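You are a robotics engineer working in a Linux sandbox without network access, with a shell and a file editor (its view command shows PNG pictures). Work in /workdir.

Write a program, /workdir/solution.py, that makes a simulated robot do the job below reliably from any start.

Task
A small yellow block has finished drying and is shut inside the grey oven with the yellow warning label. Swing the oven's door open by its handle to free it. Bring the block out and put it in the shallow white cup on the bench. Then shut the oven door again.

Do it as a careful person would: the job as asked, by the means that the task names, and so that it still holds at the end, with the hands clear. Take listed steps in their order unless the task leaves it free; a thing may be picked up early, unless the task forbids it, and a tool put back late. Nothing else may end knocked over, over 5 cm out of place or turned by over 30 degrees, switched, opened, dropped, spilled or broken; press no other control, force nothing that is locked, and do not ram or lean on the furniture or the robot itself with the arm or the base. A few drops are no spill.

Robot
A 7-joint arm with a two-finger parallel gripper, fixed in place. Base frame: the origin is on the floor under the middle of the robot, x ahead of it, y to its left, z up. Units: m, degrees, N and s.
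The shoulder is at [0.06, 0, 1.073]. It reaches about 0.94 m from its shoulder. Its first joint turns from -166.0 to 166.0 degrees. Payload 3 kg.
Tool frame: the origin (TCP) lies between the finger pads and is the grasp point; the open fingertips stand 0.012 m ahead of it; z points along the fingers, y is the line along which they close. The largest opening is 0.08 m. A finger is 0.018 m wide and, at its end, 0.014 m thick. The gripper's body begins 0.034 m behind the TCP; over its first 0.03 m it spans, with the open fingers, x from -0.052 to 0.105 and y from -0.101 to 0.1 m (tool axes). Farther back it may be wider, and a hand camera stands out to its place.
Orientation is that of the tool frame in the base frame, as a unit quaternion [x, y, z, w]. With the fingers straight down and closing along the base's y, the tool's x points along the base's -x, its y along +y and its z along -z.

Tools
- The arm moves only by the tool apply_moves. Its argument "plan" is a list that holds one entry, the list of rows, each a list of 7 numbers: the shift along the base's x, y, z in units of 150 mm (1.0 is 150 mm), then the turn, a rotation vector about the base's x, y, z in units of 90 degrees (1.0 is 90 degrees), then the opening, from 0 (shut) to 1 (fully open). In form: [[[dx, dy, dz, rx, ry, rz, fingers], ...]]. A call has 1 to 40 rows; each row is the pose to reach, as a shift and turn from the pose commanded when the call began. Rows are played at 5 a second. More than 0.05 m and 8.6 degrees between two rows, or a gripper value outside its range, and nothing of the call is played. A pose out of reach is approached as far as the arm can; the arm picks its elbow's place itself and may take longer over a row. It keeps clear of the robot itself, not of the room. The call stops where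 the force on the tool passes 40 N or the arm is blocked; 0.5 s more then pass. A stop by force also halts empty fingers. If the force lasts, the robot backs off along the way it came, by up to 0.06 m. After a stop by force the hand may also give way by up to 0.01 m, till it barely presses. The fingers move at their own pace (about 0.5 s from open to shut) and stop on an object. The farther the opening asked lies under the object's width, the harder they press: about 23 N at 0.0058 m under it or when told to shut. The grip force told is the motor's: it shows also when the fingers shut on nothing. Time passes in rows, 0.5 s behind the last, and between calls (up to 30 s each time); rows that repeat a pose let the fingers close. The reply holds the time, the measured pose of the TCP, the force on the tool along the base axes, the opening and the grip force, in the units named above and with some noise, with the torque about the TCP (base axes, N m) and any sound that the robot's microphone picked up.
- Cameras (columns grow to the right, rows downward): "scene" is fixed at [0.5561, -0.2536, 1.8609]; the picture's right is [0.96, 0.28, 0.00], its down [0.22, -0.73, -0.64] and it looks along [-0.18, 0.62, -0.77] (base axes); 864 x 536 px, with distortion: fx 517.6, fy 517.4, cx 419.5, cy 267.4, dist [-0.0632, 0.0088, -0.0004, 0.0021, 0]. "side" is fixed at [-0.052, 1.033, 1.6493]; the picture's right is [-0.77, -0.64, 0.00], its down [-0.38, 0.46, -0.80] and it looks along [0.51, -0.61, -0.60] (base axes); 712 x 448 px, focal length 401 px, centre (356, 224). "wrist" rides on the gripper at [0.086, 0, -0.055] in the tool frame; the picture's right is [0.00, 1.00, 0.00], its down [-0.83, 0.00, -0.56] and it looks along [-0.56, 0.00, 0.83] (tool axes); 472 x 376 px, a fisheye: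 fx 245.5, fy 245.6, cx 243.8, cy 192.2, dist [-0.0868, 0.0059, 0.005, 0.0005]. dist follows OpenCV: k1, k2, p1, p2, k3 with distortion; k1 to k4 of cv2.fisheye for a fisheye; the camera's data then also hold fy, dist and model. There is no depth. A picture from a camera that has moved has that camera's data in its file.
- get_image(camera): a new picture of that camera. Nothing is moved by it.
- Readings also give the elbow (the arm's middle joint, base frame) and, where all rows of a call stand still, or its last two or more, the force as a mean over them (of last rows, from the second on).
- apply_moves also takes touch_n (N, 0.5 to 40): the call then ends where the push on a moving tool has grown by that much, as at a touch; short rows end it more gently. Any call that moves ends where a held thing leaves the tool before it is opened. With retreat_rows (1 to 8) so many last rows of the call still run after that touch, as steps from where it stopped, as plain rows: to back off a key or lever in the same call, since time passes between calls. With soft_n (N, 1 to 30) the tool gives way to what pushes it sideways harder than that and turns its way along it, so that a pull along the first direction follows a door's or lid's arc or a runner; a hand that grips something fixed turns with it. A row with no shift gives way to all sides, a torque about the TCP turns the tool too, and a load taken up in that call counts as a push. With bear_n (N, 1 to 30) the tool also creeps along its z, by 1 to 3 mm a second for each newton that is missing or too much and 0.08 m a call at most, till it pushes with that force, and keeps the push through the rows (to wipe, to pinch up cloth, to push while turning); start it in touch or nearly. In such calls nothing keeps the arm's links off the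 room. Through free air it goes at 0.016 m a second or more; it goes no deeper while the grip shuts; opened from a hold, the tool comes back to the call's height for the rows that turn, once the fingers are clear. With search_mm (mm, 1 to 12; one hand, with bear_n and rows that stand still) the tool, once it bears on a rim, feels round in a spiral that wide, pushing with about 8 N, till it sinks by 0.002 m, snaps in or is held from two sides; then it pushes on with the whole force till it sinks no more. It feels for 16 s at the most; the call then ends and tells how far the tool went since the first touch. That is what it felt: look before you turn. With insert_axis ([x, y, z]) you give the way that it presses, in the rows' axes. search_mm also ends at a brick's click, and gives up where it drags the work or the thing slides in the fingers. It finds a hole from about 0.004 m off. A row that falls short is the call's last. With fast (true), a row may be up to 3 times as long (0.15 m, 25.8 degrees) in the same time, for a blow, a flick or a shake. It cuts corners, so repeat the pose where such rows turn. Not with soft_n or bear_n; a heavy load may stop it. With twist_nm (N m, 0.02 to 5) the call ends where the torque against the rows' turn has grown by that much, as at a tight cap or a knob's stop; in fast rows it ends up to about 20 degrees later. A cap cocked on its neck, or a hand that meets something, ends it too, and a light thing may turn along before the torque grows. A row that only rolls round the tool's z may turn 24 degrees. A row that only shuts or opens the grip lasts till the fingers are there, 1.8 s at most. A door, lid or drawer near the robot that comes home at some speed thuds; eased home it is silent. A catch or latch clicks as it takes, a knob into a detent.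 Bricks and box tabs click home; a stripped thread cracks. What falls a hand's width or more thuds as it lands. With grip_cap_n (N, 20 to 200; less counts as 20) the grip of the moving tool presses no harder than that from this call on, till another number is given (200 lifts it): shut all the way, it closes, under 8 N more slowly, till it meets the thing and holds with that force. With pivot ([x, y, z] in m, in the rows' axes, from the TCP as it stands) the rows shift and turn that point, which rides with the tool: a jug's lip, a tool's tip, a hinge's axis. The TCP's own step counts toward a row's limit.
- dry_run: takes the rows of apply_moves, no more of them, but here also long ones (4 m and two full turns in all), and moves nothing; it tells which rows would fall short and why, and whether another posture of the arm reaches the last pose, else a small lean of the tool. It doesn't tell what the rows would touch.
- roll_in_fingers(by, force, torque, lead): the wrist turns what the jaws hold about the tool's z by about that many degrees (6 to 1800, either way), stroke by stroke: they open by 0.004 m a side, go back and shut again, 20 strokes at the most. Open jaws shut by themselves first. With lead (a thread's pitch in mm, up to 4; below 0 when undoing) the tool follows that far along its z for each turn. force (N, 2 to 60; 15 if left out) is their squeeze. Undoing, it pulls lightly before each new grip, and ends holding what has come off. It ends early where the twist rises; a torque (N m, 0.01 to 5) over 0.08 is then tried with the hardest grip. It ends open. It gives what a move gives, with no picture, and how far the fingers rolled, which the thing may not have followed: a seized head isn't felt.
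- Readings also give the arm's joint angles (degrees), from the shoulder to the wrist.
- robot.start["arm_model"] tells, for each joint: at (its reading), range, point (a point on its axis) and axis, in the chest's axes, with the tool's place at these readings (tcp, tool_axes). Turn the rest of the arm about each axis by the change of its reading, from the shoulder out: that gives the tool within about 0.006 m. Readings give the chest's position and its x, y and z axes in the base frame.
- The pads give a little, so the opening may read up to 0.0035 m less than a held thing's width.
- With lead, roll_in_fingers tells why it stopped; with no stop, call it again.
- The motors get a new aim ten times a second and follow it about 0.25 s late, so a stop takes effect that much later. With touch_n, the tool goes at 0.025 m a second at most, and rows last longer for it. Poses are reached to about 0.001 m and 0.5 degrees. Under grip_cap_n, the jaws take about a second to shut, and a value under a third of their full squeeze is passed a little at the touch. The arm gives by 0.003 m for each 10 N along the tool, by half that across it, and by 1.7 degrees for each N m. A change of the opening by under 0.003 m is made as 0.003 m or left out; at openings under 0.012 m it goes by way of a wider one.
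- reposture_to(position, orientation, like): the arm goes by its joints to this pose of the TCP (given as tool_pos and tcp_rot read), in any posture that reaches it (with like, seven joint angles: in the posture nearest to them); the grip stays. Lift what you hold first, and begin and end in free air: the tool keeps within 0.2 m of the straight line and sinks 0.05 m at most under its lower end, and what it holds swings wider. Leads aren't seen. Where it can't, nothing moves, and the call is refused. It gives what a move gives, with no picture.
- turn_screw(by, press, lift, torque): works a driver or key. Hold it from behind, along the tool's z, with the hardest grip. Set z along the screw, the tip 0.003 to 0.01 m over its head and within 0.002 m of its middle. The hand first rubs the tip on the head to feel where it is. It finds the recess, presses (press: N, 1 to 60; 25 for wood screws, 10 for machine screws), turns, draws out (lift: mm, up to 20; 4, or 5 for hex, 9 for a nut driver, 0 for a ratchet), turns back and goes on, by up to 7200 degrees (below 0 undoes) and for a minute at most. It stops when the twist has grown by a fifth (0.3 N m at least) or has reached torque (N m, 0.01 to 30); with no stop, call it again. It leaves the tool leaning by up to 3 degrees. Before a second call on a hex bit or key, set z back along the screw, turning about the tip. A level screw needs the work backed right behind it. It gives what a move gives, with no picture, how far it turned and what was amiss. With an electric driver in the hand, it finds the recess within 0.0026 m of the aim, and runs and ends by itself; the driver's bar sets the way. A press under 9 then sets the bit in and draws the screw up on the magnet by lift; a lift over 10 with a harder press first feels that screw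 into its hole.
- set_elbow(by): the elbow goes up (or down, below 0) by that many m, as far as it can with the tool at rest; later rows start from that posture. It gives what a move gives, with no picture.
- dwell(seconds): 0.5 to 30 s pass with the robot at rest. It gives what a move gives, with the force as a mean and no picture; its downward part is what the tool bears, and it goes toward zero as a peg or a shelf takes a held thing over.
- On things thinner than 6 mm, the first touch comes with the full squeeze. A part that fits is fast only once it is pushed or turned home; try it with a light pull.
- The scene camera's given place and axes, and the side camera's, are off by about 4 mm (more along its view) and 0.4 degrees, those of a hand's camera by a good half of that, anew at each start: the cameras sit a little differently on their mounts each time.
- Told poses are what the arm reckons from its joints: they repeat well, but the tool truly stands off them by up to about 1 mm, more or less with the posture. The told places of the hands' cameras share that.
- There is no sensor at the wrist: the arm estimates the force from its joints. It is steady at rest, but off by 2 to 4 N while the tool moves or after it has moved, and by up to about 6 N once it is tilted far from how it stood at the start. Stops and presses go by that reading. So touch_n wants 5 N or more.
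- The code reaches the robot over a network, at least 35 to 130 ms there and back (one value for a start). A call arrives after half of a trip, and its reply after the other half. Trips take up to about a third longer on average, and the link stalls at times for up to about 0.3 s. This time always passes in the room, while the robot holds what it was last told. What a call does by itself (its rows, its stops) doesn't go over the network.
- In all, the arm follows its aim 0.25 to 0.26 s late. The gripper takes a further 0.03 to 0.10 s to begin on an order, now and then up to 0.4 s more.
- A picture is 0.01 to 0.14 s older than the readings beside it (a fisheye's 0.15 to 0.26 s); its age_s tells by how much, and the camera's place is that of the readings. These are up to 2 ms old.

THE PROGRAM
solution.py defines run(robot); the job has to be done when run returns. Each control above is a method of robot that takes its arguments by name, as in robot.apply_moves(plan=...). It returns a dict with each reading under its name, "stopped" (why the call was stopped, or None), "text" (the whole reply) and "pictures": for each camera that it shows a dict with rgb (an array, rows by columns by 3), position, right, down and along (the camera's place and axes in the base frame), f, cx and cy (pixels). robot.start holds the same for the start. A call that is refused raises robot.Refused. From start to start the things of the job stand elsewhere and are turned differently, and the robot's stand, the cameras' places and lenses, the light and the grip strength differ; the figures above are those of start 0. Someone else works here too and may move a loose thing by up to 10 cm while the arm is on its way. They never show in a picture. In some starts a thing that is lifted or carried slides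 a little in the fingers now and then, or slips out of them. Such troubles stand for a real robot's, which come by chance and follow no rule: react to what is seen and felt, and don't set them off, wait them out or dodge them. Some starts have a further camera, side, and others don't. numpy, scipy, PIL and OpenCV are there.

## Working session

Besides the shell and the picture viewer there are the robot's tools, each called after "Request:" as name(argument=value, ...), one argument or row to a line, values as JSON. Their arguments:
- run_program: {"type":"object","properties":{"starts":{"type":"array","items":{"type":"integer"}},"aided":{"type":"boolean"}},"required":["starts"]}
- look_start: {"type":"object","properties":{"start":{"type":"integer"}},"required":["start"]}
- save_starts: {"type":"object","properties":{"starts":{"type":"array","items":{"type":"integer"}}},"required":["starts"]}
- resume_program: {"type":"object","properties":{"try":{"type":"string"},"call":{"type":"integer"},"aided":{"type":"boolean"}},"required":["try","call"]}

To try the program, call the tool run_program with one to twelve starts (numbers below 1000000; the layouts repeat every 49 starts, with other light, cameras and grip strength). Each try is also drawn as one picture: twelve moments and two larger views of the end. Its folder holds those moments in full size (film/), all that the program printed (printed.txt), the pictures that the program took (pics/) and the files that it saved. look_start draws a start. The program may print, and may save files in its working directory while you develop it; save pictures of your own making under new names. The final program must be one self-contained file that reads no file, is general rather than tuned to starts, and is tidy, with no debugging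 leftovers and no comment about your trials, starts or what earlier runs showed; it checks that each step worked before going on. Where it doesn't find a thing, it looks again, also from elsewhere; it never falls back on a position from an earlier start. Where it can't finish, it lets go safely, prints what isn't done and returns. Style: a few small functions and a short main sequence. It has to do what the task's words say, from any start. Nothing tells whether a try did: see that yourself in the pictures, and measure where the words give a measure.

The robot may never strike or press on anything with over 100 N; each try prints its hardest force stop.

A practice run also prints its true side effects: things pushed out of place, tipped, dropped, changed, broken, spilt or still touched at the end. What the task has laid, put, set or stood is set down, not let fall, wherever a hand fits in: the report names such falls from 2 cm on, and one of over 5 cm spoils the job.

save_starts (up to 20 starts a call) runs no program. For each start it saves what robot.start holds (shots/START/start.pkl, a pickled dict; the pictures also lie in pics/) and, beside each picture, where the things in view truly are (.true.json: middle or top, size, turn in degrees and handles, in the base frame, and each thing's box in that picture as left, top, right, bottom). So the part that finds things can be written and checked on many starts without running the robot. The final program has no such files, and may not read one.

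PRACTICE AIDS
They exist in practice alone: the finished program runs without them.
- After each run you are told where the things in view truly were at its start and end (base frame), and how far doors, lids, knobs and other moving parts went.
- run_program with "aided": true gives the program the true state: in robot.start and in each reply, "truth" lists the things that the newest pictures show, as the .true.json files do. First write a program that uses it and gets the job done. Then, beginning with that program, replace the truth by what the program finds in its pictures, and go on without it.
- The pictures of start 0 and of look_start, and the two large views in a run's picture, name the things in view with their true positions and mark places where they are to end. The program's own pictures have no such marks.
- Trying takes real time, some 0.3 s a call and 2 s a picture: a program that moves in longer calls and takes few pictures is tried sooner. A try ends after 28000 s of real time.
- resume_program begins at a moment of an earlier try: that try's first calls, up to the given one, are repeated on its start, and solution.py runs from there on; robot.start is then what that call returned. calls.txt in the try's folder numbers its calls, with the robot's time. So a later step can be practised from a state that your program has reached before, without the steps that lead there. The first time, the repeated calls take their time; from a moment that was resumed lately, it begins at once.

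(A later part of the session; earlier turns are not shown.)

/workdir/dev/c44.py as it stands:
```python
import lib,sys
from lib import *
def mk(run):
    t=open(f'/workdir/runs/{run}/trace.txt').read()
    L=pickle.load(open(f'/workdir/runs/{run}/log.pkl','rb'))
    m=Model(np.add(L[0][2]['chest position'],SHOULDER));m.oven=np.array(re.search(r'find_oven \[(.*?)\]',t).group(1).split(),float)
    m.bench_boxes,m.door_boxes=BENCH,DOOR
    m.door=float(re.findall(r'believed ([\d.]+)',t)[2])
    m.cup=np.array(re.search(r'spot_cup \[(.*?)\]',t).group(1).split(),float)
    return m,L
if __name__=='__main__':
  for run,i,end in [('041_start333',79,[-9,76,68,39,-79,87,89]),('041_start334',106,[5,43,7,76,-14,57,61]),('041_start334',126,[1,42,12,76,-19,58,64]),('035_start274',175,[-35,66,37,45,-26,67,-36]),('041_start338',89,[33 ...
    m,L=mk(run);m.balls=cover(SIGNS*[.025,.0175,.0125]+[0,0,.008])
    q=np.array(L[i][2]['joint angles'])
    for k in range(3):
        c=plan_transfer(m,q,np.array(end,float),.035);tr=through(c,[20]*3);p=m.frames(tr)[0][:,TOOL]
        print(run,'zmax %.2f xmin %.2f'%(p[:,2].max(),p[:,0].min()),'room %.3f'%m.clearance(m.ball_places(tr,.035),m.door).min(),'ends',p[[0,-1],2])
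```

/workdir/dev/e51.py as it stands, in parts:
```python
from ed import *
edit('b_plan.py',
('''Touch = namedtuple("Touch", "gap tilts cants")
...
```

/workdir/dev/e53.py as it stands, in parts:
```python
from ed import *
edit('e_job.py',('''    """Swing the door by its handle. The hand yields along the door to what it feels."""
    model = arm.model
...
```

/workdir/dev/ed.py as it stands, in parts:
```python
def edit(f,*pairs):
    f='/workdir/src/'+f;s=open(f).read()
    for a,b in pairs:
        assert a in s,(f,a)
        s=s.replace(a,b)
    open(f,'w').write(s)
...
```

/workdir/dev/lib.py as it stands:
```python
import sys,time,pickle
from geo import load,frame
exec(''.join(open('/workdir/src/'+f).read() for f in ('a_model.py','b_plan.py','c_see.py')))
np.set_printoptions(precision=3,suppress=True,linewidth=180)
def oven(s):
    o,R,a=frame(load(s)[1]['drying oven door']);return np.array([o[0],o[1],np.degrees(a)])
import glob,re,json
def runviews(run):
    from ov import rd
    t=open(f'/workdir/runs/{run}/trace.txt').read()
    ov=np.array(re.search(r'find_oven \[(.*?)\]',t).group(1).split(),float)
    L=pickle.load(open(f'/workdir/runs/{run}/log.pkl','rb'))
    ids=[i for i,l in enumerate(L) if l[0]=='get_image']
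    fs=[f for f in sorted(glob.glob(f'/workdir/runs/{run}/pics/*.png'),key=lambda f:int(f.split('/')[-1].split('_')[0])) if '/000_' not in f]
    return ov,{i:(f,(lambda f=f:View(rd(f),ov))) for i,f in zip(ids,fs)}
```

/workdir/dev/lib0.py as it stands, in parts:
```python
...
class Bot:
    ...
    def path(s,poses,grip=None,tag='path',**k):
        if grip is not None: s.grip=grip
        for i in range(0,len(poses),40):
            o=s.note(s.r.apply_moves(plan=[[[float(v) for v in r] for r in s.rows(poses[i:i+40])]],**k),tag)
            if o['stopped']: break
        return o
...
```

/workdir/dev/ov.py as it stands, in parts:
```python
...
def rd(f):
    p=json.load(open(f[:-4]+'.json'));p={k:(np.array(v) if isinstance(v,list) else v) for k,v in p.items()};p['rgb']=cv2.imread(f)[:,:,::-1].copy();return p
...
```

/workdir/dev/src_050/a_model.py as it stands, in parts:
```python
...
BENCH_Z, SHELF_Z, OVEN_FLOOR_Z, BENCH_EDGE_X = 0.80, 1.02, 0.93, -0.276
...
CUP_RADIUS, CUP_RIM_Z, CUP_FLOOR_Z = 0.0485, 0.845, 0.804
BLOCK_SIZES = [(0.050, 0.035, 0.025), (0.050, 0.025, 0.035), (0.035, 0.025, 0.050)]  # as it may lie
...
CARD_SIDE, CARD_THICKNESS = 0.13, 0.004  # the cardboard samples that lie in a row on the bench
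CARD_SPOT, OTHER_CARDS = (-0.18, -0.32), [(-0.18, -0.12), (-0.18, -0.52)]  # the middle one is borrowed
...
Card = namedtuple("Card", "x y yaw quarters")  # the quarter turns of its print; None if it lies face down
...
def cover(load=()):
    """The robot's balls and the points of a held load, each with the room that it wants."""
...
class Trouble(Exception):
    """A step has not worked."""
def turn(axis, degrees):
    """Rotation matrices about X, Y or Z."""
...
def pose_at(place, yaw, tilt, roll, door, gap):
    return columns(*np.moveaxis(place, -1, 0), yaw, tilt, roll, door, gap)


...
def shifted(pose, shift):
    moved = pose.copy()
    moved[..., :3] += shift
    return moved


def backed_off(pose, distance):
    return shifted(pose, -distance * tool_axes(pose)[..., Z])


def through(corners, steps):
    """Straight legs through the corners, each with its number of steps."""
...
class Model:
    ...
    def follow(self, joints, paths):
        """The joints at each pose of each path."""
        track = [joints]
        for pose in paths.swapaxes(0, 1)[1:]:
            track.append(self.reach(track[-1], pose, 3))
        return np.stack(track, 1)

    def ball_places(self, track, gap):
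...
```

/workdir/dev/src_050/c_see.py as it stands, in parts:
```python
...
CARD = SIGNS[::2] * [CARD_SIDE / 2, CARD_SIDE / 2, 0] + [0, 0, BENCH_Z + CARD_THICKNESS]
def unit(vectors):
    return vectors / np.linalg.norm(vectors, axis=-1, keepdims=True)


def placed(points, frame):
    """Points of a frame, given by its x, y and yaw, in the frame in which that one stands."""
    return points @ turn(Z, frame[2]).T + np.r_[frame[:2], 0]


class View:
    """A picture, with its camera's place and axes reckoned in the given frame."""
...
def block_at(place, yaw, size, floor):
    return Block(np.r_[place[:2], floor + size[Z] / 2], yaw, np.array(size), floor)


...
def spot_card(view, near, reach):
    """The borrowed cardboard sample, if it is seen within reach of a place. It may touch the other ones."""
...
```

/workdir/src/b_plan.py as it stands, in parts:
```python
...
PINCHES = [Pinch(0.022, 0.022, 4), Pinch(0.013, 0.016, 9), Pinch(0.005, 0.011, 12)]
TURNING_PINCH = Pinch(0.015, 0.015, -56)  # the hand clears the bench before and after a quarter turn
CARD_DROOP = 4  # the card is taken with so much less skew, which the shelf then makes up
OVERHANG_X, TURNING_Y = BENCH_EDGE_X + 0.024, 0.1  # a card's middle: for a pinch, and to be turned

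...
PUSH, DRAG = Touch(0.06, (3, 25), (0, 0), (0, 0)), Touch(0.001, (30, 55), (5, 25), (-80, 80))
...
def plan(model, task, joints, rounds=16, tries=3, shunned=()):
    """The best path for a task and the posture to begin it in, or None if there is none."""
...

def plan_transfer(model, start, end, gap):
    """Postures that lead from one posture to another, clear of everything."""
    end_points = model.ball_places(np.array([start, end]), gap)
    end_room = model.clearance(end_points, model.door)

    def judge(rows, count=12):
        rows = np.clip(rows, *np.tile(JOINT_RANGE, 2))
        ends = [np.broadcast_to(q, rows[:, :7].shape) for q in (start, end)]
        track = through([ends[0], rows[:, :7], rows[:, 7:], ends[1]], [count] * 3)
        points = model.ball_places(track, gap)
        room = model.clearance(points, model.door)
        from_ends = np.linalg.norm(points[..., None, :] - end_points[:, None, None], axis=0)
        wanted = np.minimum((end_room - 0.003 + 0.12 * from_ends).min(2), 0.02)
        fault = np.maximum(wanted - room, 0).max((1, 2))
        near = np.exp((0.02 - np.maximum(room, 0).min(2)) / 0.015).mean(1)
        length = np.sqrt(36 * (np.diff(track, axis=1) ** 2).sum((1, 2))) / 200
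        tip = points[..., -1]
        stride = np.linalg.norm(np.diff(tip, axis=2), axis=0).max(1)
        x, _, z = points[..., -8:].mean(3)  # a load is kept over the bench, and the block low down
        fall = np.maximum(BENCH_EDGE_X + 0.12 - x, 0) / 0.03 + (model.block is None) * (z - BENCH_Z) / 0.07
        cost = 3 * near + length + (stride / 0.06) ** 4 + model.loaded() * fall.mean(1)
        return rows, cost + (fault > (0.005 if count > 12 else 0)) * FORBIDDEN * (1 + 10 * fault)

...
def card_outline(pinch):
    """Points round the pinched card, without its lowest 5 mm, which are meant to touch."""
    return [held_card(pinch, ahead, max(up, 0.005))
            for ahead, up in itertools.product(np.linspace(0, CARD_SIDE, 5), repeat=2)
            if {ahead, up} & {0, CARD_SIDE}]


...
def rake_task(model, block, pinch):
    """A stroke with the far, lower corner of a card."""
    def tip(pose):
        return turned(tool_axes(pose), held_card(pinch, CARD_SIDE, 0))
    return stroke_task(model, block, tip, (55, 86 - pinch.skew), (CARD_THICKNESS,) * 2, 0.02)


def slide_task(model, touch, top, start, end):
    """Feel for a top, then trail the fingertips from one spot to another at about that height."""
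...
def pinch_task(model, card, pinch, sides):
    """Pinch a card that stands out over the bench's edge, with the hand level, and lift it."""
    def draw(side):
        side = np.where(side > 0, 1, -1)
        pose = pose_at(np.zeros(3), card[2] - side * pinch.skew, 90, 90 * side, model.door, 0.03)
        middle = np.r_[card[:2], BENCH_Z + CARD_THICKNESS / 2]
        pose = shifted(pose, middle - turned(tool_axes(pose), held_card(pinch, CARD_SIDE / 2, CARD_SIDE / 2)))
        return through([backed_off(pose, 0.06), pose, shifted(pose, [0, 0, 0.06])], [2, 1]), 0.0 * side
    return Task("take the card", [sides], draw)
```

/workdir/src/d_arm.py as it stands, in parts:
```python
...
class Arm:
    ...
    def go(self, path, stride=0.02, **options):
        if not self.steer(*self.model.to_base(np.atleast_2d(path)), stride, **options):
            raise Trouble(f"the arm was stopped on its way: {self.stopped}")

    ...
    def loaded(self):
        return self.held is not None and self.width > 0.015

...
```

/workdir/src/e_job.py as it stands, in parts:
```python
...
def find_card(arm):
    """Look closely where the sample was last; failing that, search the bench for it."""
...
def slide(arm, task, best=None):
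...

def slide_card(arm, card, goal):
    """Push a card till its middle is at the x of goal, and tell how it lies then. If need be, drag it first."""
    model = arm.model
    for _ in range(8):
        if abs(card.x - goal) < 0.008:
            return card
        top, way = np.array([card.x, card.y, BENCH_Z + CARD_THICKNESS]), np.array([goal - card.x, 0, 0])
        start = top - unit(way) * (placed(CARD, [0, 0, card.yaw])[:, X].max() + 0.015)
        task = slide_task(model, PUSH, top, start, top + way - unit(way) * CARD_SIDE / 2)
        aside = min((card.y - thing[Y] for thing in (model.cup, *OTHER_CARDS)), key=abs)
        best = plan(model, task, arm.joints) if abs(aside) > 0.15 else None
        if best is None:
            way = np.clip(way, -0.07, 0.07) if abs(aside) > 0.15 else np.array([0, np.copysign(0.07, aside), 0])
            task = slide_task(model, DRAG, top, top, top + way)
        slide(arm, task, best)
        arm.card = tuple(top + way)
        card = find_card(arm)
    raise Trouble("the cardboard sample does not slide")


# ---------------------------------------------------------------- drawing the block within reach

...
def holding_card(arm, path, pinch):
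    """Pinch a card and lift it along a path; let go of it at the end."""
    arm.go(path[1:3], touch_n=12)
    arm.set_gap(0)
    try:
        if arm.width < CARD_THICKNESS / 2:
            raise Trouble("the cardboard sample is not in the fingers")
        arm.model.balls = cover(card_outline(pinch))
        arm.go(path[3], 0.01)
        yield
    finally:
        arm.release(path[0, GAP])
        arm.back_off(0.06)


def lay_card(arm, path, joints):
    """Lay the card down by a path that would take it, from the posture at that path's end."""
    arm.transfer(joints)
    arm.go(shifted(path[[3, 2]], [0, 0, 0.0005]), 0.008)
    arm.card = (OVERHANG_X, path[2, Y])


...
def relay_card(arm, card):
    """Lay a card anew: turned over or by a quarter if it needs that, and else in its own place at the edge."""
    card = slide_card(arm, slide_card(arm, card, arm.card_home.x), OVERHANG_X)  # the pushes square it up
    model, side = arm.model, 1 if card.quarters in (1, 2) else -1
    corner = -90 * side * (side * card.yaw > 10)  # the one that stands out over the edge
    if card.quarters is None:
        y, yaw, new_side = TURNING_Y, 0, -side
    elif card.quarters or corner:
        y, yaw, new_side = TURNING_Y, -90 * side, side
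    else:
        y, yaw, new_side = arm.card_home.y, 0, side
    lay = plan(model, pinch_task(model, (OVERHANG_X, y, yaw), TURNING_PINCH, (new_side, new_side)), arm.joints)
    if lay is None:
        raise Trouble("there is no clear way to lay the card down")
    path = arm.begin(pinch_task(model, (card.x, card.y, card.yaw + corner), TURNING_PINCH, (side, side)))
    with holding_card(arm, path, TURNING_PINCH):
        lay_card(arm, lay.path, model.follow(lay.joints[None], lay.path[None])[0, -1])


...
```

View /workdir/runs/054_start375/film.png

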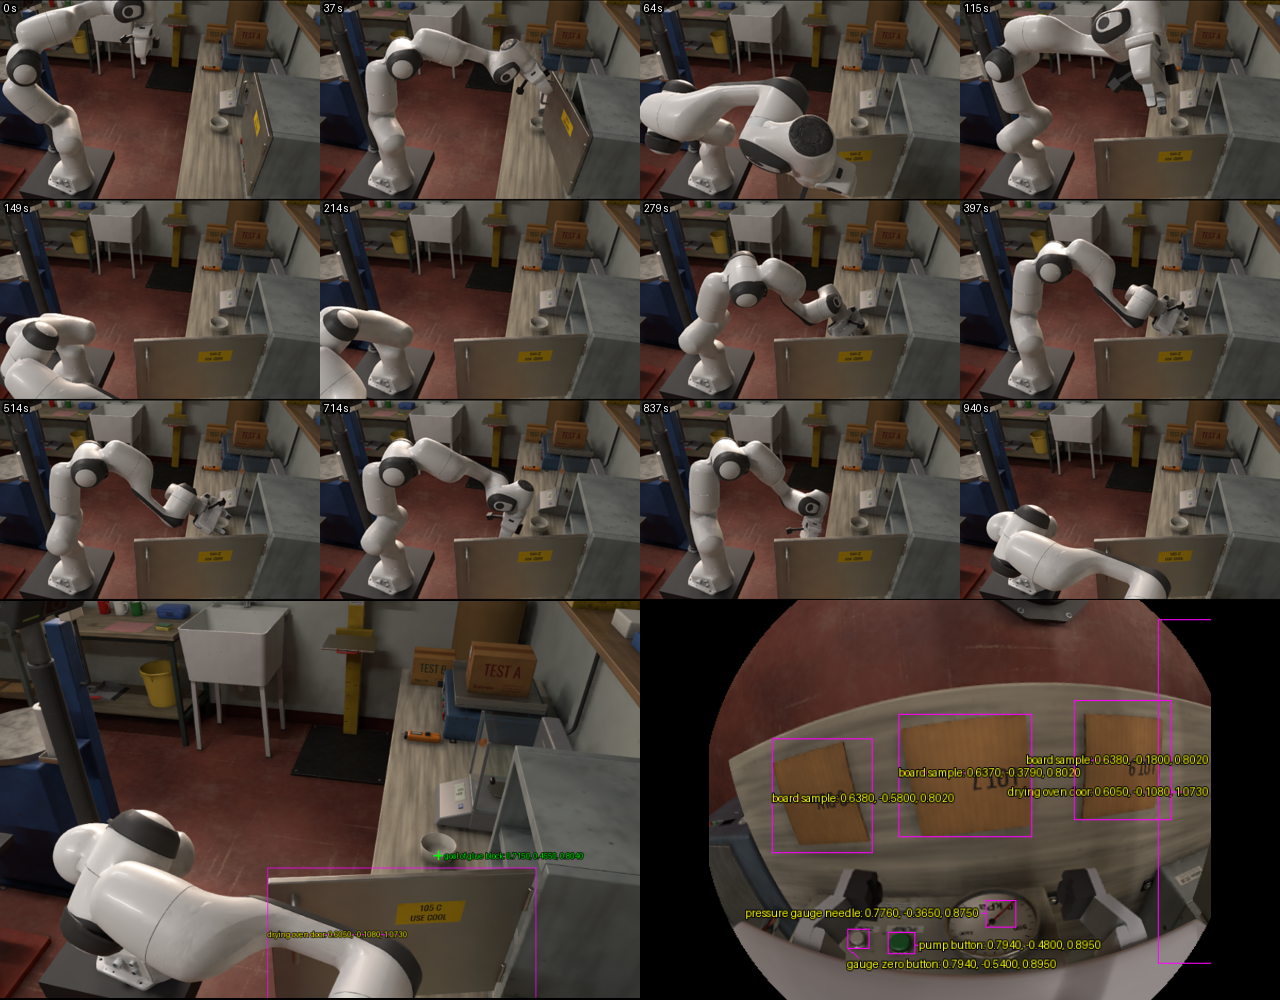

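```bash
cd /workdir/dev; cat ov.py | head -30; cat > c54.py <<'E'
import lib,sys,glob,json
from lib import *
from ov import rd
for s in (375,380):
    d=f'/workdir/runs/054_start{s}'
    ov={375:np.array([0.81,-0.06,0]),380:np.array([0.86,-0.11,0])}[s]
    fs=[f for f in sorted(glob.glob(d+'/pics/*wrist.png'),key=lambda f:int(f.split('/')[-1].split('_')[0]))]
    last=None
    for f in fs:
        v=View(rd(f),ov)
        c=None
        for near in [(-0.18,-0.32),(-0.15,0.2)]:
            c=c or spot_card(v,near,0.5)
        t=c and (round(float(c.x),3),round(float(c.y),3),round(float(c.yaw)),c.quarters)
        if t and (last is None or np.abs(np.subtract(t[:2],last[:2])).max()>0.008): print(s,f.split('/')[-1],t);last=t
E
python c54.py
```

```text
from geo import *
import itertools
def rd(f):
    p=json.load(open(f[:-4]+'.json'));p={k:(np.array(v) if isinstance(v,list) else v) for k,v in p.items()};p['rgb']=cv2.imread(f)[:,:,::-1].copy();return p
def canvas(p,k,gam=.7):
    im=cv2.resize(p['rgb'][:,:,::-1],None,fx=k,fy=k,interpolation=cv2.INTER_CUBIC)
    return (255*(im/255.)**gam).astype(np.uint8)
def poly(im,p,P,k,col=(0,255,0)):
    P=np.asarray(P);ok=(P-p['position'])@p['along']>.02
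    uv=(project(p,P)+.5)*k-.5
    for i in range(len(P)-1):
        if ok[i] and ok[i+1] and np.abs(uv[i:i+2]).max()<5000: cv2.line(im,tuple((uv[i]*16).astype(int)),tuple((uv[i+1]*16).astype(int)),col,1,cv2.LINE_AA,4)
def box(im,p,lo,hi,o,R,k,col=(0,255,0)):
    C=[np.array(c) for c in itertools.product(*zip(lo,hi))]
    for a,b in itertools.combinations(C,2):
        if (a!=b).sum()==1: poly(im,p,o+np.linspace(a,b,30)@R.T,k,col)
def ring(im,p,c,r,k,col=(0,0,255)):
    t=np.linspace(0,2*np.pi,60);poly(im,p,np.array(c)+r*np.c_[np.cos(t),np.sin(t),0*t],k,col)
def ray(p,uv):
    from scipy.optimize import least_squares
    Rc=np.array([p['right'],p['down'],p['along']])
    f=lambda a:project(p,p['position']+np.r_[a,1]@Rc)-uv
    d=np.r_[least_squares(f,[0,0]).x,1]@Rc;return d/np.linalg.norm(d)
def tri(obs):
    A=np.zeros((3,3));b=np.zeros(3)
    for p,uv in obs:
        d=ray(p,np.array(uv,float));M=np.eye(3)-np.outer(d,d);A+=M;b+=M@p['position']
    return np.linalg.solve(A,b)
375 000_wrist.png (-0.173, -0.321, 0, None)
375 087_wrist.png (-0.253, -0.321, 0, np.int64(0))
375 149_wrist.png (-0.082, 0.212, 44, np.int64(3))
375 168_wrist.png (-0.135, 0.209, 44, np.int64(3))
375 186_wrist.png (-0.25, 0.208, 45, np.int64(3))
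375 300_wrist.png (-0.176, 0.209, -44, np.int64(0))
375 313_wrist.png (-0.252, 0.21, -45, np.int64(0))
375 346_wrist.png (-0.247, 0.1, -1, np.int64(0))
375 360_wrist.png (-0.174, 0.1, 0, np.int64(0))
375 373_wrist.png (-0.253, 0.102, 0, np.int64(0))
375 402_wrist.png (-0.248, -0.319, 0, np.int64(0))
375 419_wrist.png (-0.174, -0.32, 0, np.int64(0))
380 000_wrist.png (-0.177, -0.322, 0, None)
380 087_wrist.png (-0.258, -0.32, 0, np.int64(0))
380 180_wrist.png (-0.207, 0.268, 30, None)
380 214_wrist.png (-0.203, 0.254, 30, None)
380 223_wrist.png (-0.2, 0.266, 30, None)
380 243_wrist.png (-0.178, 0.259, 32, None)
380 258_wrist.png (-0.259, 0.265, 33, None)
```

```bash
cd /workdir/dev; cp -r ../src src_054; cat > c55.py <<'E'
from c44 import *
import sys
m,L=mk('050_start1'); m.door=0.0
q0=np.array(L[181][2]['joint angles'])
for name,card,side,lay,ns in [('flip',(-0.255,0.265,33),-1,(OVERHANG_X,0.1,0),1),('flip',(-0.252,0.1,0),-1,(OVERHANG_X,0.1,0),1),('quarter',(-0.252,0.2,0),1,(OVERHANG_X,0.1,-90),1),('quarter',(-0.252,0.2,0),-1,(OVERHANG_X,0.1,90),-1),('home',(-0.252,0.1,0),-1,(OVERHANG_X,-0.32,0),-1)]:
    m.balls=cover()
    l=plan(m,pinch_task(m,lay,TURNING_PINCH,(ns,ns)),q0); p=plan(m,pinch_task(m,card,TURNING_PINCH,(side,side)),q0)
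    if not(l and p): print(name,'no plan');continue
    a=m.follow(p.joints[None],p.path[None])[0,-1];b=m.follow(l.joints[None],l.path[None])[0,-1]
    m.balls=cover(card_outline(TURNING_PINCH))
    for k in range(2):
        c=plan_transfer(m,a,b,.004);tr=through(c,[4]*3);P=m.ball_places(tr,.004)[...,-16:].mean(-1)
        print(name,'x',P[0].round(2),'zmax',P[2].max().round(2),'deg',int(np.abs(np.diff(c,axis=0)).max(1).sum()))
E
python c55.py
cat > e55.py <<'E'
from ed import *
edit('b_plan.py',
('''        x, _, z = points[..., -8:].mean(3)  # a load is kept over the bench, and the block low down
        fall = np.maximum(BENCH_EDGE_X + 0.12 - x, 0) / 0.03 + (model.block is None) * (z - BENCH_Z) / 0.07
        cost = 3 * near + length + (stride / 0.06) ** 4 + model.loaded() * fall.mean(1)
''','''        cost = 3 * near + length + (stride / 0.06) ** 4 + (fall_cost(model, points) if model.loaded() else 0)
'''),
('''def plan_transfer(''','''def fall_cost(model, points):
    """A load is kept over the bench, and the block low down."""
    x, _, z = points[..., model.balls.radius == 0].mean(3)
    return (np.maximum(BENCH_EDGE_X + 0.12 - x, 0) / 0.03 + (model.block is None) * (z - BENCH_Z) / 0.07).mean(1)


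def plan_transfer('''),
('''    """Pinch a card that stands out over the bench's edge, with the hand level, and lift it."""
    def draw(side):
        side = np.where(side > 0, 1, -1)
        pose = pose_at(np.zeros(3), card[2] - side * pinch.skew, 90, 90 * side, model.door, 0.03)
''','''    """Pinch a card by a corner that stands out over the bench's edge, with the hand level, and lift it."""
    def draw(side):
        side = np.where(side > 0, 1, -1)
        yaw = card[2] - side * (pinch.skew + 90 * (side * card[2] > SQUARE))
        pose = pose_at(np.zeros(3), yaw, 90, 90 * side, model.door, 0.03)
'''),
('''OVERHANG_X, TURNING_Y =''','''SQUARE = 10  # a card that is turned by more than this stands out over an edge with one corner only
OVERHANG_X, TURNING_Y ='''))
edit('e_job.py',
('''    corner = -90 * side * (side * card.yaw > 10)  # the one that stands out over the edge
''',''),
('''    elif card.quarters or corner:''','''    elif card.quarters or side * card.yaw > SQUARE:'''),
('''pinch_task(model, (card.x, card.y, card.yaw + corner), TURNING_PINCH''','''pinch_task(model, card, TURNING_PINCH'''))
E
python e55.py; echo; python c55.py
```

```text
flip x [-0.25 -0.23 -0.21 -0.19 -0.15 -0.18 -0.22 -0.26 -0.29 -0.29 -0.27 -0.25 -0.25] zmax 0.99 deg 251
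flip x [-0.25 -0.22 -0.21 -0.21 -0.2  -0.26 -0.32 -0.36 -0.38 -0.34 -0.3  -0.27 -0.25] zmax 1.01 deg 186
flip x [-0.25 -0.24 -0.23 -0.22 -0.21 -0.2  -0.2  -0.19 -0.19 -0.21 -0.23 -0.24 -0.25] zmax 1.07 deg 272
flip x [-0.25 -0.24 -0.22 -0.2  -0.17 -0.2  -0.22 -0.22 -0.21 -0.22 -0.23 -0.25 -0.25] zmax 1.01 deg 216
quarter x [-0.25 -0.3  -0.36 -0.41 -0.44 -0.4  -0.35 -0.3  -0.26 -0.26 -0.26 -0.25 -0.25] zmax 1.0 deg 231
quarter x [-0.25 -0.32 -0.39 -0.44 -0.45 -0.36 -0.27 -0.2  -0.15 -0.17 -0.2  -0.23 -0.25] zmax 1.12 deg 218
quarter x [-0.25 -0.3  -0.33 -0.33 -0.3  -0.32 -0.33 -0.33 -0.32 -0.29 -0.27 -0.26 -0.25] zmax 1.02 deg 194
quarter x [-0.25 -0.26 -0.25 -0.22 -0.18 -0.23 -0.27 -0.28 -0.29 -0.27 -0.26 -0.25 -0.25] zmax 1.04 deg 213
home x [-0.25 -0.25 -0.26 -0.26 -0.27 -0.25 -0.24 -0.24 -0.26 -0.24 -0.23 -0.23 -0.25] zmax 0.88 deg 91
home x [-0.25 -0.25 -0.24 -0.25 -0.26 -0.26 -0.26 -0.25 -0.25 -0.25 -0.25 -0.25 -0.25] zmax 0.9 deg 109

flip x [-0.25 -0.22 -0.2  -0.19 -0.18 -0.21 -0.24 -0.26 -0.27 -0.27 -0.27 -0.26 -0.25] zmax 1.09 deg 198
flip x [-0.25 -0.23 -0.22 -0.21 -0.2  -0.22 -0.21 -0.17 -0.14 -0.17 -0.2  -0.23 -0.25] zmax 1.01 deg 248
flip x [-0.25 -0.25 -0.25 -0.24 -0.22 -0.21 -0.2  -0.19 -0.18 -0.2  -0.22 -0.24 -0.25] zmax 1.04 deg 238
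flip x [-0.25 -0.24 -0.22 -0.19 -0.17 -0.22 -0.27 -0.29 -0.3  -0.28 -0.27 -0.26 -0.25] zmax 1.01 deg 212
quarter x [-0.25 -0.3  -0.34 -0.38 -0.4  -0.38 -0.32 -0.25 -0.19 -0.21 -0.24 -0.25 -0.25] zmax 1.04 deg 205
quarter x [-0.25 -0.3  -0.35 -0.38 -0.4  -0.38 -0.36 -0.33 -0.29 -0.3  -0.3  -0.27 -0.25] zmax 0.93 deg 238
quarter x [-0.25 -0.28 -0.31 -0.31 -0.29 -0.32 -0.33 -0.31 -0.31 -0.29 -0.27 -0.26 -0.25] zmax 0.95 deg 212
quarter x [-0.25 -0.27 -0.3  -0.3  -0.27 -0.31 -0.33 -0.34 -0.37 -0.34 -0.31 -0.28 -0.25] zmax 1.01 deg 194
home x [-0.25 -0.25 -0.26 -0.26 -0.26 -0.24 -0.23 -0.23 -0.24 -0.22 -0.22 -0.23 -0.25] zmax 0.91 deg 84
home x [-0.25 -0.24 -0.25 -0.25 -0.27 -0.25 -0.24 -0.24 -0.26 -0.25 -0.24 -0.25 -0.25] zmax 0.96 deg 77
```

```bash
cd /workdir/dev; cat > e56.py <<'E'
from ed import *
edit('b_plan.py',
('''    return (np.maximum(BENCH_EDGE_X + 0.12 - x, 0) / 0.03 + (model.block is None) * (z - BENCH_Z) / 0.07).mean(1)
''','''    outward = np.maximum(BENCH_EDGE_X + 0.12 - x, 0) / 0.03
    return (outward + 0.5 * outward ** 2 + (model.block is None) * (z - BENCH_Z) / 0.07).mean(1)
'''),
('''        return through([backed_off(pose, 0.06), pose, shifted(pose, [0, 0, 0.06])], [2, 1]), 0.0 * side
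''','''        inward = [shifted(pose, shift) for shift in ([0, 0, 0.02], [0.01, 0, 0.12], [0.1, 0, 0.13])]
        return through([backed_off(pose, 0.06), pose, *inward], [2, 1, 1, 1]), 0.0 * side
'''))
E
python e56.py; cat > c56.py <<'E'
from c44 import *
import sys
for run in ('050_start1','051_start29','051_start32'):
  m,L=mk(run); door=m.door
  q0=np.array(L[30][2]['joint angles']) if 'joint angles' in L[30][2] else np.array(L[31][2]['joint angles'])
  m.door=0.0;m.block=block_at(m.cup,0,BLOCK_SIZES[0],CUP_FLOOR_Z)
  for name,card,side,lay,ns in [('flip',(-0.255,0.265,33),-1,(OVERHANG_X,0.1,0),1),('flip',(-0.252,0.1,0),-1,(OVERHANG_X,0.1,0),1),('quarter',(-0.252,0.2,0),1,(OVERHANG_X,0.1,-90),1),('quarter',(-0.252,0.2,0),-1,(OVERHANG_X,0.1,90),-1),('home',(-0.252,0.1,0),-1,(OVERHANG_X,-0.32,0),-1)]:
    m.balls=cover()
    l=plan(m,pinch_task(m,lay,TURNING_PINCH,(ns,ns)),q0); p=plan(m,pinch_task(m,card,TURNING_PINCH,(side,side)),q0)
    if not(l and p): print(run,name,'no plan',bool(l),bool(p));continue
    a=m.follow(p.joints[None],p.path[None])[0,-1];b=m.follow(l.joints[None],l.path[None])[0,-1]
    m.balls=cover(card_outline(TURNING_PINCH))
    c=plan_transfer(m,a,b,.004);tr=through(c,[4]*3);P=m.ball_places(tr,.004)[...,-16:].mean(-1)
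    print(name,'x',P[0].round(2),'zmax',P[2].max().round(2),'deg',int(np.abs(np.diff(c,axis=0)).max(1).sum()),round(l.cost,1),round(p.cost,1))
E
python c56.py
```

```text
flip x [-0.15 -0.14 -0.13 -0.13 -0.14 -0.15 -0.16 -0.15 -0.13 -0.15 -0.16 -0.15 -0.15] zmax 1.09 deg 224 1.1 0.8
flip x [-0.15 -0.15 -0.15 -0.15 -0.14 -0.16 -0.16 -0.14 -0.11 -0.12 -0.13 -0.14 -0.15] zmax 1.04 deg 206 1.1 1.1
quarter x [-0.15 -0.15 -0.15 -0.15 -0.14 -0.16 -0.16 -0.14 -0.1  -0.13 -0.14 -0.15 -0.15] zmax 1.11 deg 236 0.9 1.2
quarter x [-0.15 -0.13 -0.12 -0.13 -0.16 -0.15 -0.15 -0.15 -0.17 -0.15 -0.16 -0.16 -0.15] zmax 1.33 deg 191 1.4 1.0
home x [-0.15 -0.15 -0.15 -0.15 -0.16 -0.15 -0.15 -0.16 -0.16 -0.15 -0.15 -0.15 -0.15] zmax 1.1 deg 108 1.5 1.1
flip x [-0.15 -0.13 -0.13 -0.13 -0.13 -0.16 -0.17 -0.16 -0.13 -0.15 -0.15 -0.15 -0.15] zmax 1.04 deg 233 1.0 1.2
flip x [-0.15 -0.14 -0.14 -0.14 -0.13 -0.15 -0.15 -0.14 -0.13 -0.15 -0.15 -0.15 -0.15] zmax 1.16 deg 199 1.0 1.2
quarter x [-0.15 -0.15 -0.15 -0.15 -0.13 -0.15 -0.16 -0.14 -0.12 -0.11 -0.11 -0.12 -0.15] zmax 1.08 deg 237 1.1 1.1
quarter x [-0.15 -0.14 -0.13 -0.12 -0.12 -0.15 -0.17 -0.17 -0.15 -0.13 -0.12 -0.13 -0.15] zmax 1.17 deg 190 1.5 1.1
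home x [-0.15 -0.14 -0.14 -0.14 -0.16 -0.16 -0.16 -0.16 -0.16 -0.16 -0.15 -0.15 -0.15] zmax 1.04 deg 79 1.7 1.2
flip x [-0.15 -0.14 -0.14 -0.15 -0.14 -0.15 -0.15 -0.14 -0.12 -0.14 -0.16 -0.15 -0.15] zmax 1.06 deg 228 1.1 0.9
flip x [-0.15 -0.15 -0.15 -0.14 -0.12 -0.15 -0.16 -0.15 -0.13 -0.14 -0.14 -0.15 -0.15] zmax 1.06 deg 190 1.1 1.1
quarter x [-0.15 -0.15 -0.15 -0.14 -0.13 -0.15 -0.16 -0.15 -0.12 -0.14 -0.14 -0.14 -0.15] zmax 1.1 deg 233 1.0 1.3
quarter x [-0.15 -0.15 -0.14 -0.12 -0.1  -0.11 -0.13 -0.15 -0.18 -0.12 -0.11 -0.12 -0.15] zmax 1.13 deg 222 1.5 1.0
home x [-0.15 -0.15 -0.14 -0.15 -0.15 -0.15 -0.15 -0.16 -0.16 -0.15 -0.15 -0.15 -0.15] zmax 1.0 deg 114 1.5 1.1
```

```bash
cd /workdir/dev; cat > e57.py <<'E'
from ed import *
edit('b_plan.py',
('''        inward = [shifted(pose, shift) for shift in ([0, 0, 0.02], [0.01, 0, 0.12], [0.1, 0, 0.13])]
        return through([backed_off(pose, 0.06), pose, *inward], [2, 1, 1, 1]), 0.0 * side
''','''        corners = [backed_off(pose, 0.06), pose, shifted(pose, [0, 0, 0.12]), shifted(pose, [0.1, 0, 0.13])]
        return through(corners, [2, 2, 1]), 0.0 * side
'''),
('''by a corner that stands out over the bench's edge, with the hand level, and lift it."""''','''by a corner that stands out over the edge, with the hand level, and lift it over the bench."""'''))
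edit('e_job.py',
('''        arm.go(path[3], 0.01)
        yield''','''        arm.go(path[3:], 0.015)
        yield'''),
('''    arm.go(shifted(path[[3, 2]], [0, 0, 0.0005]), 0.008)
''','''    arm.go(path[:2:-1], 0.015)
    arm.go(shifted(path[2], [0, 0, 0.0005]), 0.008)
'''))
E
python e57.py; cat > c57.py <<'E'
from c44 import *
import sys
for run,bl in (('050_start1',(0.19,0.064,96)),('051_start29',(0.2,0.2,30)),('051_start32',(0.25,0.33,34))):
  m,L=mk(run)
  q0=np.array(L[30][2]['joint angles']) if 'joint angles' in L[30][2] else np.array(L[31][2]['joint angles'])
  m.block=block_at(np.array(bl),bl[2],BLOCK_SIZES[0],SHELF_Z)
  pinch=PINCHES[1]
  m.balls=cover(card_outline(pinch)); r=plan(m,rake_task(m,m.block,pinch),q0,rounds=24)
  for card in [(-0.252,-0.32,0),(-0.25,0.208,45),(-0.25,0.3,-30),(-0.25,0.1,20)]:
    m.balls=cover()
    p=plan(m,pinch_task(m,card,pinch,(-1,1)),q0)
    if not(r and p): print(run,card,'no plan',bool(r),bool(p));continue
    a=m.follow(p.joints[None],p.path[None])[0,-1]
    m.balls=cover(card_outline(pinch))
    c=plan_transfer(m,a,r.joints,.004);tr=through(c,[4]*3);P=m.ball_places(tr,.004)[...,-16:].mean(-1)
    print(card,'x',P[0].round(2),'zmax',P[2].max().round(2),'deg',int(np.abs(np.diff(c,axis=0)).max(1).sum()),round(p.cost,1),np.sign(p.numbers))
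E
python c57.py
```

```text
(-0.252, -0.32, 0) x [-0.15 -0.14 -0.15 -0.17 -0.21 -0.13 -0.1  -0.11 -0.17 -0.11 -0.09 -0.08 -0.09] zmax 1.36 deg 228 0.8 [1.]
050_start1 (-0.25, 0.208, 45) no plan True False
(-0.25, 0.3, -30) x [-0.15 -0.14 -0.13 -0.13 -0.13 -0.13 -0.13 -0.14 -0.14 -0.13 -0.11 -0.1  -0.09] zmax 1.13 deg 83 0.5 [1.]
(-0.25, 0.1, 20) x [-0.15 -0.15 -0.16 -0.16 -0.14 -0.13 -0.13 -0.12 -0.11 -0.12 -0.11 -0.1  -0.09] zmax 1.14 deg 230 2.4 [-1.]
(-0.252, -0.32, 0) x [-0.15 -0.15 -0.15 -0.17 -0.19 -0.16 -0.15 -0.15 -0.16 -0.13 -0.11 -0.1  -0.09] zmax 1.39 deg 252 0.7 [1.]
051_start29 (-0.25, 0.208, 45) no plan True False
(-0.25, 0.3, -30) x [-0.15 -0.14 -0.13 -0.12 -0.12 -0.12 -0.13 -0.13 -0.14 -0.12 -0.11 -0.1  -0.09] zmax 1.13 deg 104 0.6 [1.]
(-0.25, 0.1, 20) x [-0.15 -0.14 -0.14 -0.13 -0.11 -0.14 -0.15 -0.15 -0.14 -0.14 -0.13 -0.11 -0.09] zmax 1.14 deg 257 1.9 [-1.]
(-0.252, -0.32, 0) x [-0.15 -0.14 -0.14 -0.15 -0.19 -0.14 -0.11 -0.13 -0.18 -0.12 -0.09 -0.08 -0.09] zmax 1.56 deg 164 0.8 [1.]
051_start32 (-0.25, 0.208, 45) no plan True False
(-0.25, 0.3, -30) x [-0.15 -0.14 -0.14 -0.14 -0.14 -0.15 -0.15 -0.14 -0.11 -0.11 -0.11 -0.1  -0.09] zmax 1.14 deg 217 0.5 [1.]
(-0.25, 0.1, 20) x [-0.15 -0.14 -0.14 -0.14 -0.15 -0.15 -0.15 -0.14 -0.14 -0.13 -0.11 -0.1  -0.09] zmax 1.13 deg 90 3.0 [-1.]
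```

```bash
cd /workdir/dev; cat ed.py; cat > e58.py <<'E'
from ed import *
s=open('/workdir/src/e_job.py').read()
a=s.index('def slide_card(');b=s.index('# ---------------------------------------------------------------- drawing the block')
new='''def card_slides(model, card, goal):
    """The tasks that help a card toward the x of goal, the best first, each with the shift that it gives.

    A card that lies askew or beside another thing is dragged by its leading side, which squares it up.
    """
    top, way = np.array([card.x, card.y, BENCH_Z + CARD_THICKNESS]), np.array([goal - card.x, 0, 0])
    aside = min((card.y - thing[Y] for thing in (model.cup, *OTHER_CARDS)), key=abs)
    if abs(aside) < 0.15 or abs(card.yaw) > ASKEW:
        along = np.array([0, np.copysign(0.07, aside), 0])
        lead = top + 0.65 * turn(Z, card.yaw) @ along
        lead[X] = max(lead[X], BENCH_EDGE_X + 0.02)
        yield slide_task(model, DRAG, lead, lead, lead + along), along
    if abs(aside) >= 0.15:
        start = top - unit(way) * (placed(CARD, [0, 0, card.yaw])[:, X].max() + 0.015)
        yield slide_task(model, PUSH, top, start, top + way - unit(way) * CARD_SIDE / 2), way
        way = np.clip(way, -0.07, 0.07)
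        yield slide_task(model, DRAG, top, top, top + way), way


def slide_card(arm, card, goal):
    """Slide a card till it lies about square with its middle at the x of goal, and tell how it lies then."""
    for _ in range(10):
        if abs(card.x - goal) < 0.008 and abs(card.yaw) <= ASKEW:
            return card
        for task, shift in card_slides(arm.model, card, goal):
            best = plan(arm.model, task, arm.joints)
            if best:
                break
        slide(arm, task, best)
        arm.card = tuple(card[:2] + shift[:2])
        card = find_card(arm)
    raise Trouble("the cardboard sample does not slide")


'''
open('/workdir/src/e_job.py','w').write(s[:a]+new+s[b:])
edit('b_plan.py',('''SQUARE = 10  # a card that is turned by more than this stands out over an edge with one corner only
''','''SQUARE = 10  # a card that is turned by more than this stands out over an edge with one corner only
ASKEW = 24  # turned by more than this, it is neither squared up by a push nor can it be pinched
'''))
E
python e58.py; cat > c58.py <<'E'
from c44 import *
import sys
exec(''.join(open('/workdir/src/'+f).read() for f in ('d_arm.py','e_job.py')))
rng=np.random.default_rng(1)
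for run in ('050_start1','051_start29','051_start32'):
  m,L=mk(run)
  q0=np.array(L[30][2]['joint angles']) if 'joint angles' in L[30][2] else np.array(L[31][2]['joint angles'])
  out=[]
  for k in range(14):
    c=Card(rng.uniform(-.25,-.08),rng.uniform(.06,.4),rng.choice([-1,1])*rng.uniform(26,45),0)
    if np.hypot(c.x-m.cup[0],c.y-m.cup[1])<.13: continue
    got=None
    for i,(t,s) in enumerate(card_slides(m,c,OVERHANG_X)):
        p=plan(m,t,q0,tries=1)
        if p: got=(i,round(float(p.cost),1));break
    out.append(f'({c.x:.2f},{c.y:.2f},{c.yaw:.0f}):{got}')
  print(run,' '.join(out))
E
python c58.py
```

```text
def edit(f,*pairs):
    f='/workdir/src/'+f;s=open(f).read()
    for a,b in pairs:
        assert a in s,(f,a)
        s=s.replace(a,b)
    open(f,'w').write(s)
def swap(f,start,end,new):
    f='/workdir/src/'+f;s=open(f).read();a=s.index(start);b=s.index(end,a+1) if end else len(s)
    open(f,'w').write(s[:a]+new+s[b:])
050_start1 (-0.16,0.38,-44):(0, 1.7) (-0.20,0.20,-42):(0, 2.4) (-0.18,0.25,-40):(0, 1.8) (-0.16,0.17,-41):(0, 1.7) (-0.20,0.21,34):(0, 2.7) (-0.22,0.15,-40):(0, 1.7) (-0.20,0.22,-44):(0, 1.9) (-0.13,0.24,31):(0, 2.4) (-0.22,0.39,-28):(0, 1.7) (-0.14,0.32,38):(0, 1.7) (-0.09,0.07,35):(0, 1.7) (-0.24,0.28,42):(0, 1.7) (-0.15,0.15,-36):(0, 1.7) (-0.16,0.32,29):(0, 1.7)
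051_start29 (-0.11,0.29,30):(0, 1.9) (-0.11,0.13,28):(0, 1.7) (-0.10,0.35,35):(0, 2.0) (-0.20,0.06,38):(0, 1.7) (-0.13,0.34,30):(0, 1.7) (-0.14,0.33,-44):(0, 1.7) (-0.22,0.22,-34):(0, 2.0) (-0.15,0.07,39):(0, 1.7) (-0.09,0.34,-39):(0, 1.7) (-0.21,0.32,30):(0, 1.7) (-0.11,0.08,29):(0, 1.7) (-0.19,0.17,39):(0, 1.7) (-0.22,0.19,31):(0, 1.7) (-0.18,0.10,-38):(0, 1.7)
051_start32 (-0.19,0.31,34):(0, 1.7) (-0.10,0.27,41):(0, 2.2) (-0.19,0.24,45):(0, 2.0) (-0.21,0.15,-27):(0, 1.7) (-0.21,0.32,-28):(0, 1.7) (-0.19,0.20,39):(0, 3.3) (-0.17,0.26,-40):(0, 1.8) (-0.19,0.21,33):(0, 2.9) (-0.23,0.13,-32):(0, 1.7) (-0.20,0.26,-44):(0, 1.8) (-0.12,0.33,37):(0, 1.8) (-0.09,0.29,36):(0, 2.3) (-0.24,0.23,29):(0, 2.2) (-0.16,0.33,-32):(0, 1.7)
```

```bash
cd /workdir; cat src/*.py dev/spy2.py > solution.py; python -c "import ast;ast.parse(open('solution.py').read())"; cp -r src dev/src_055
```

```text
(no output)
```

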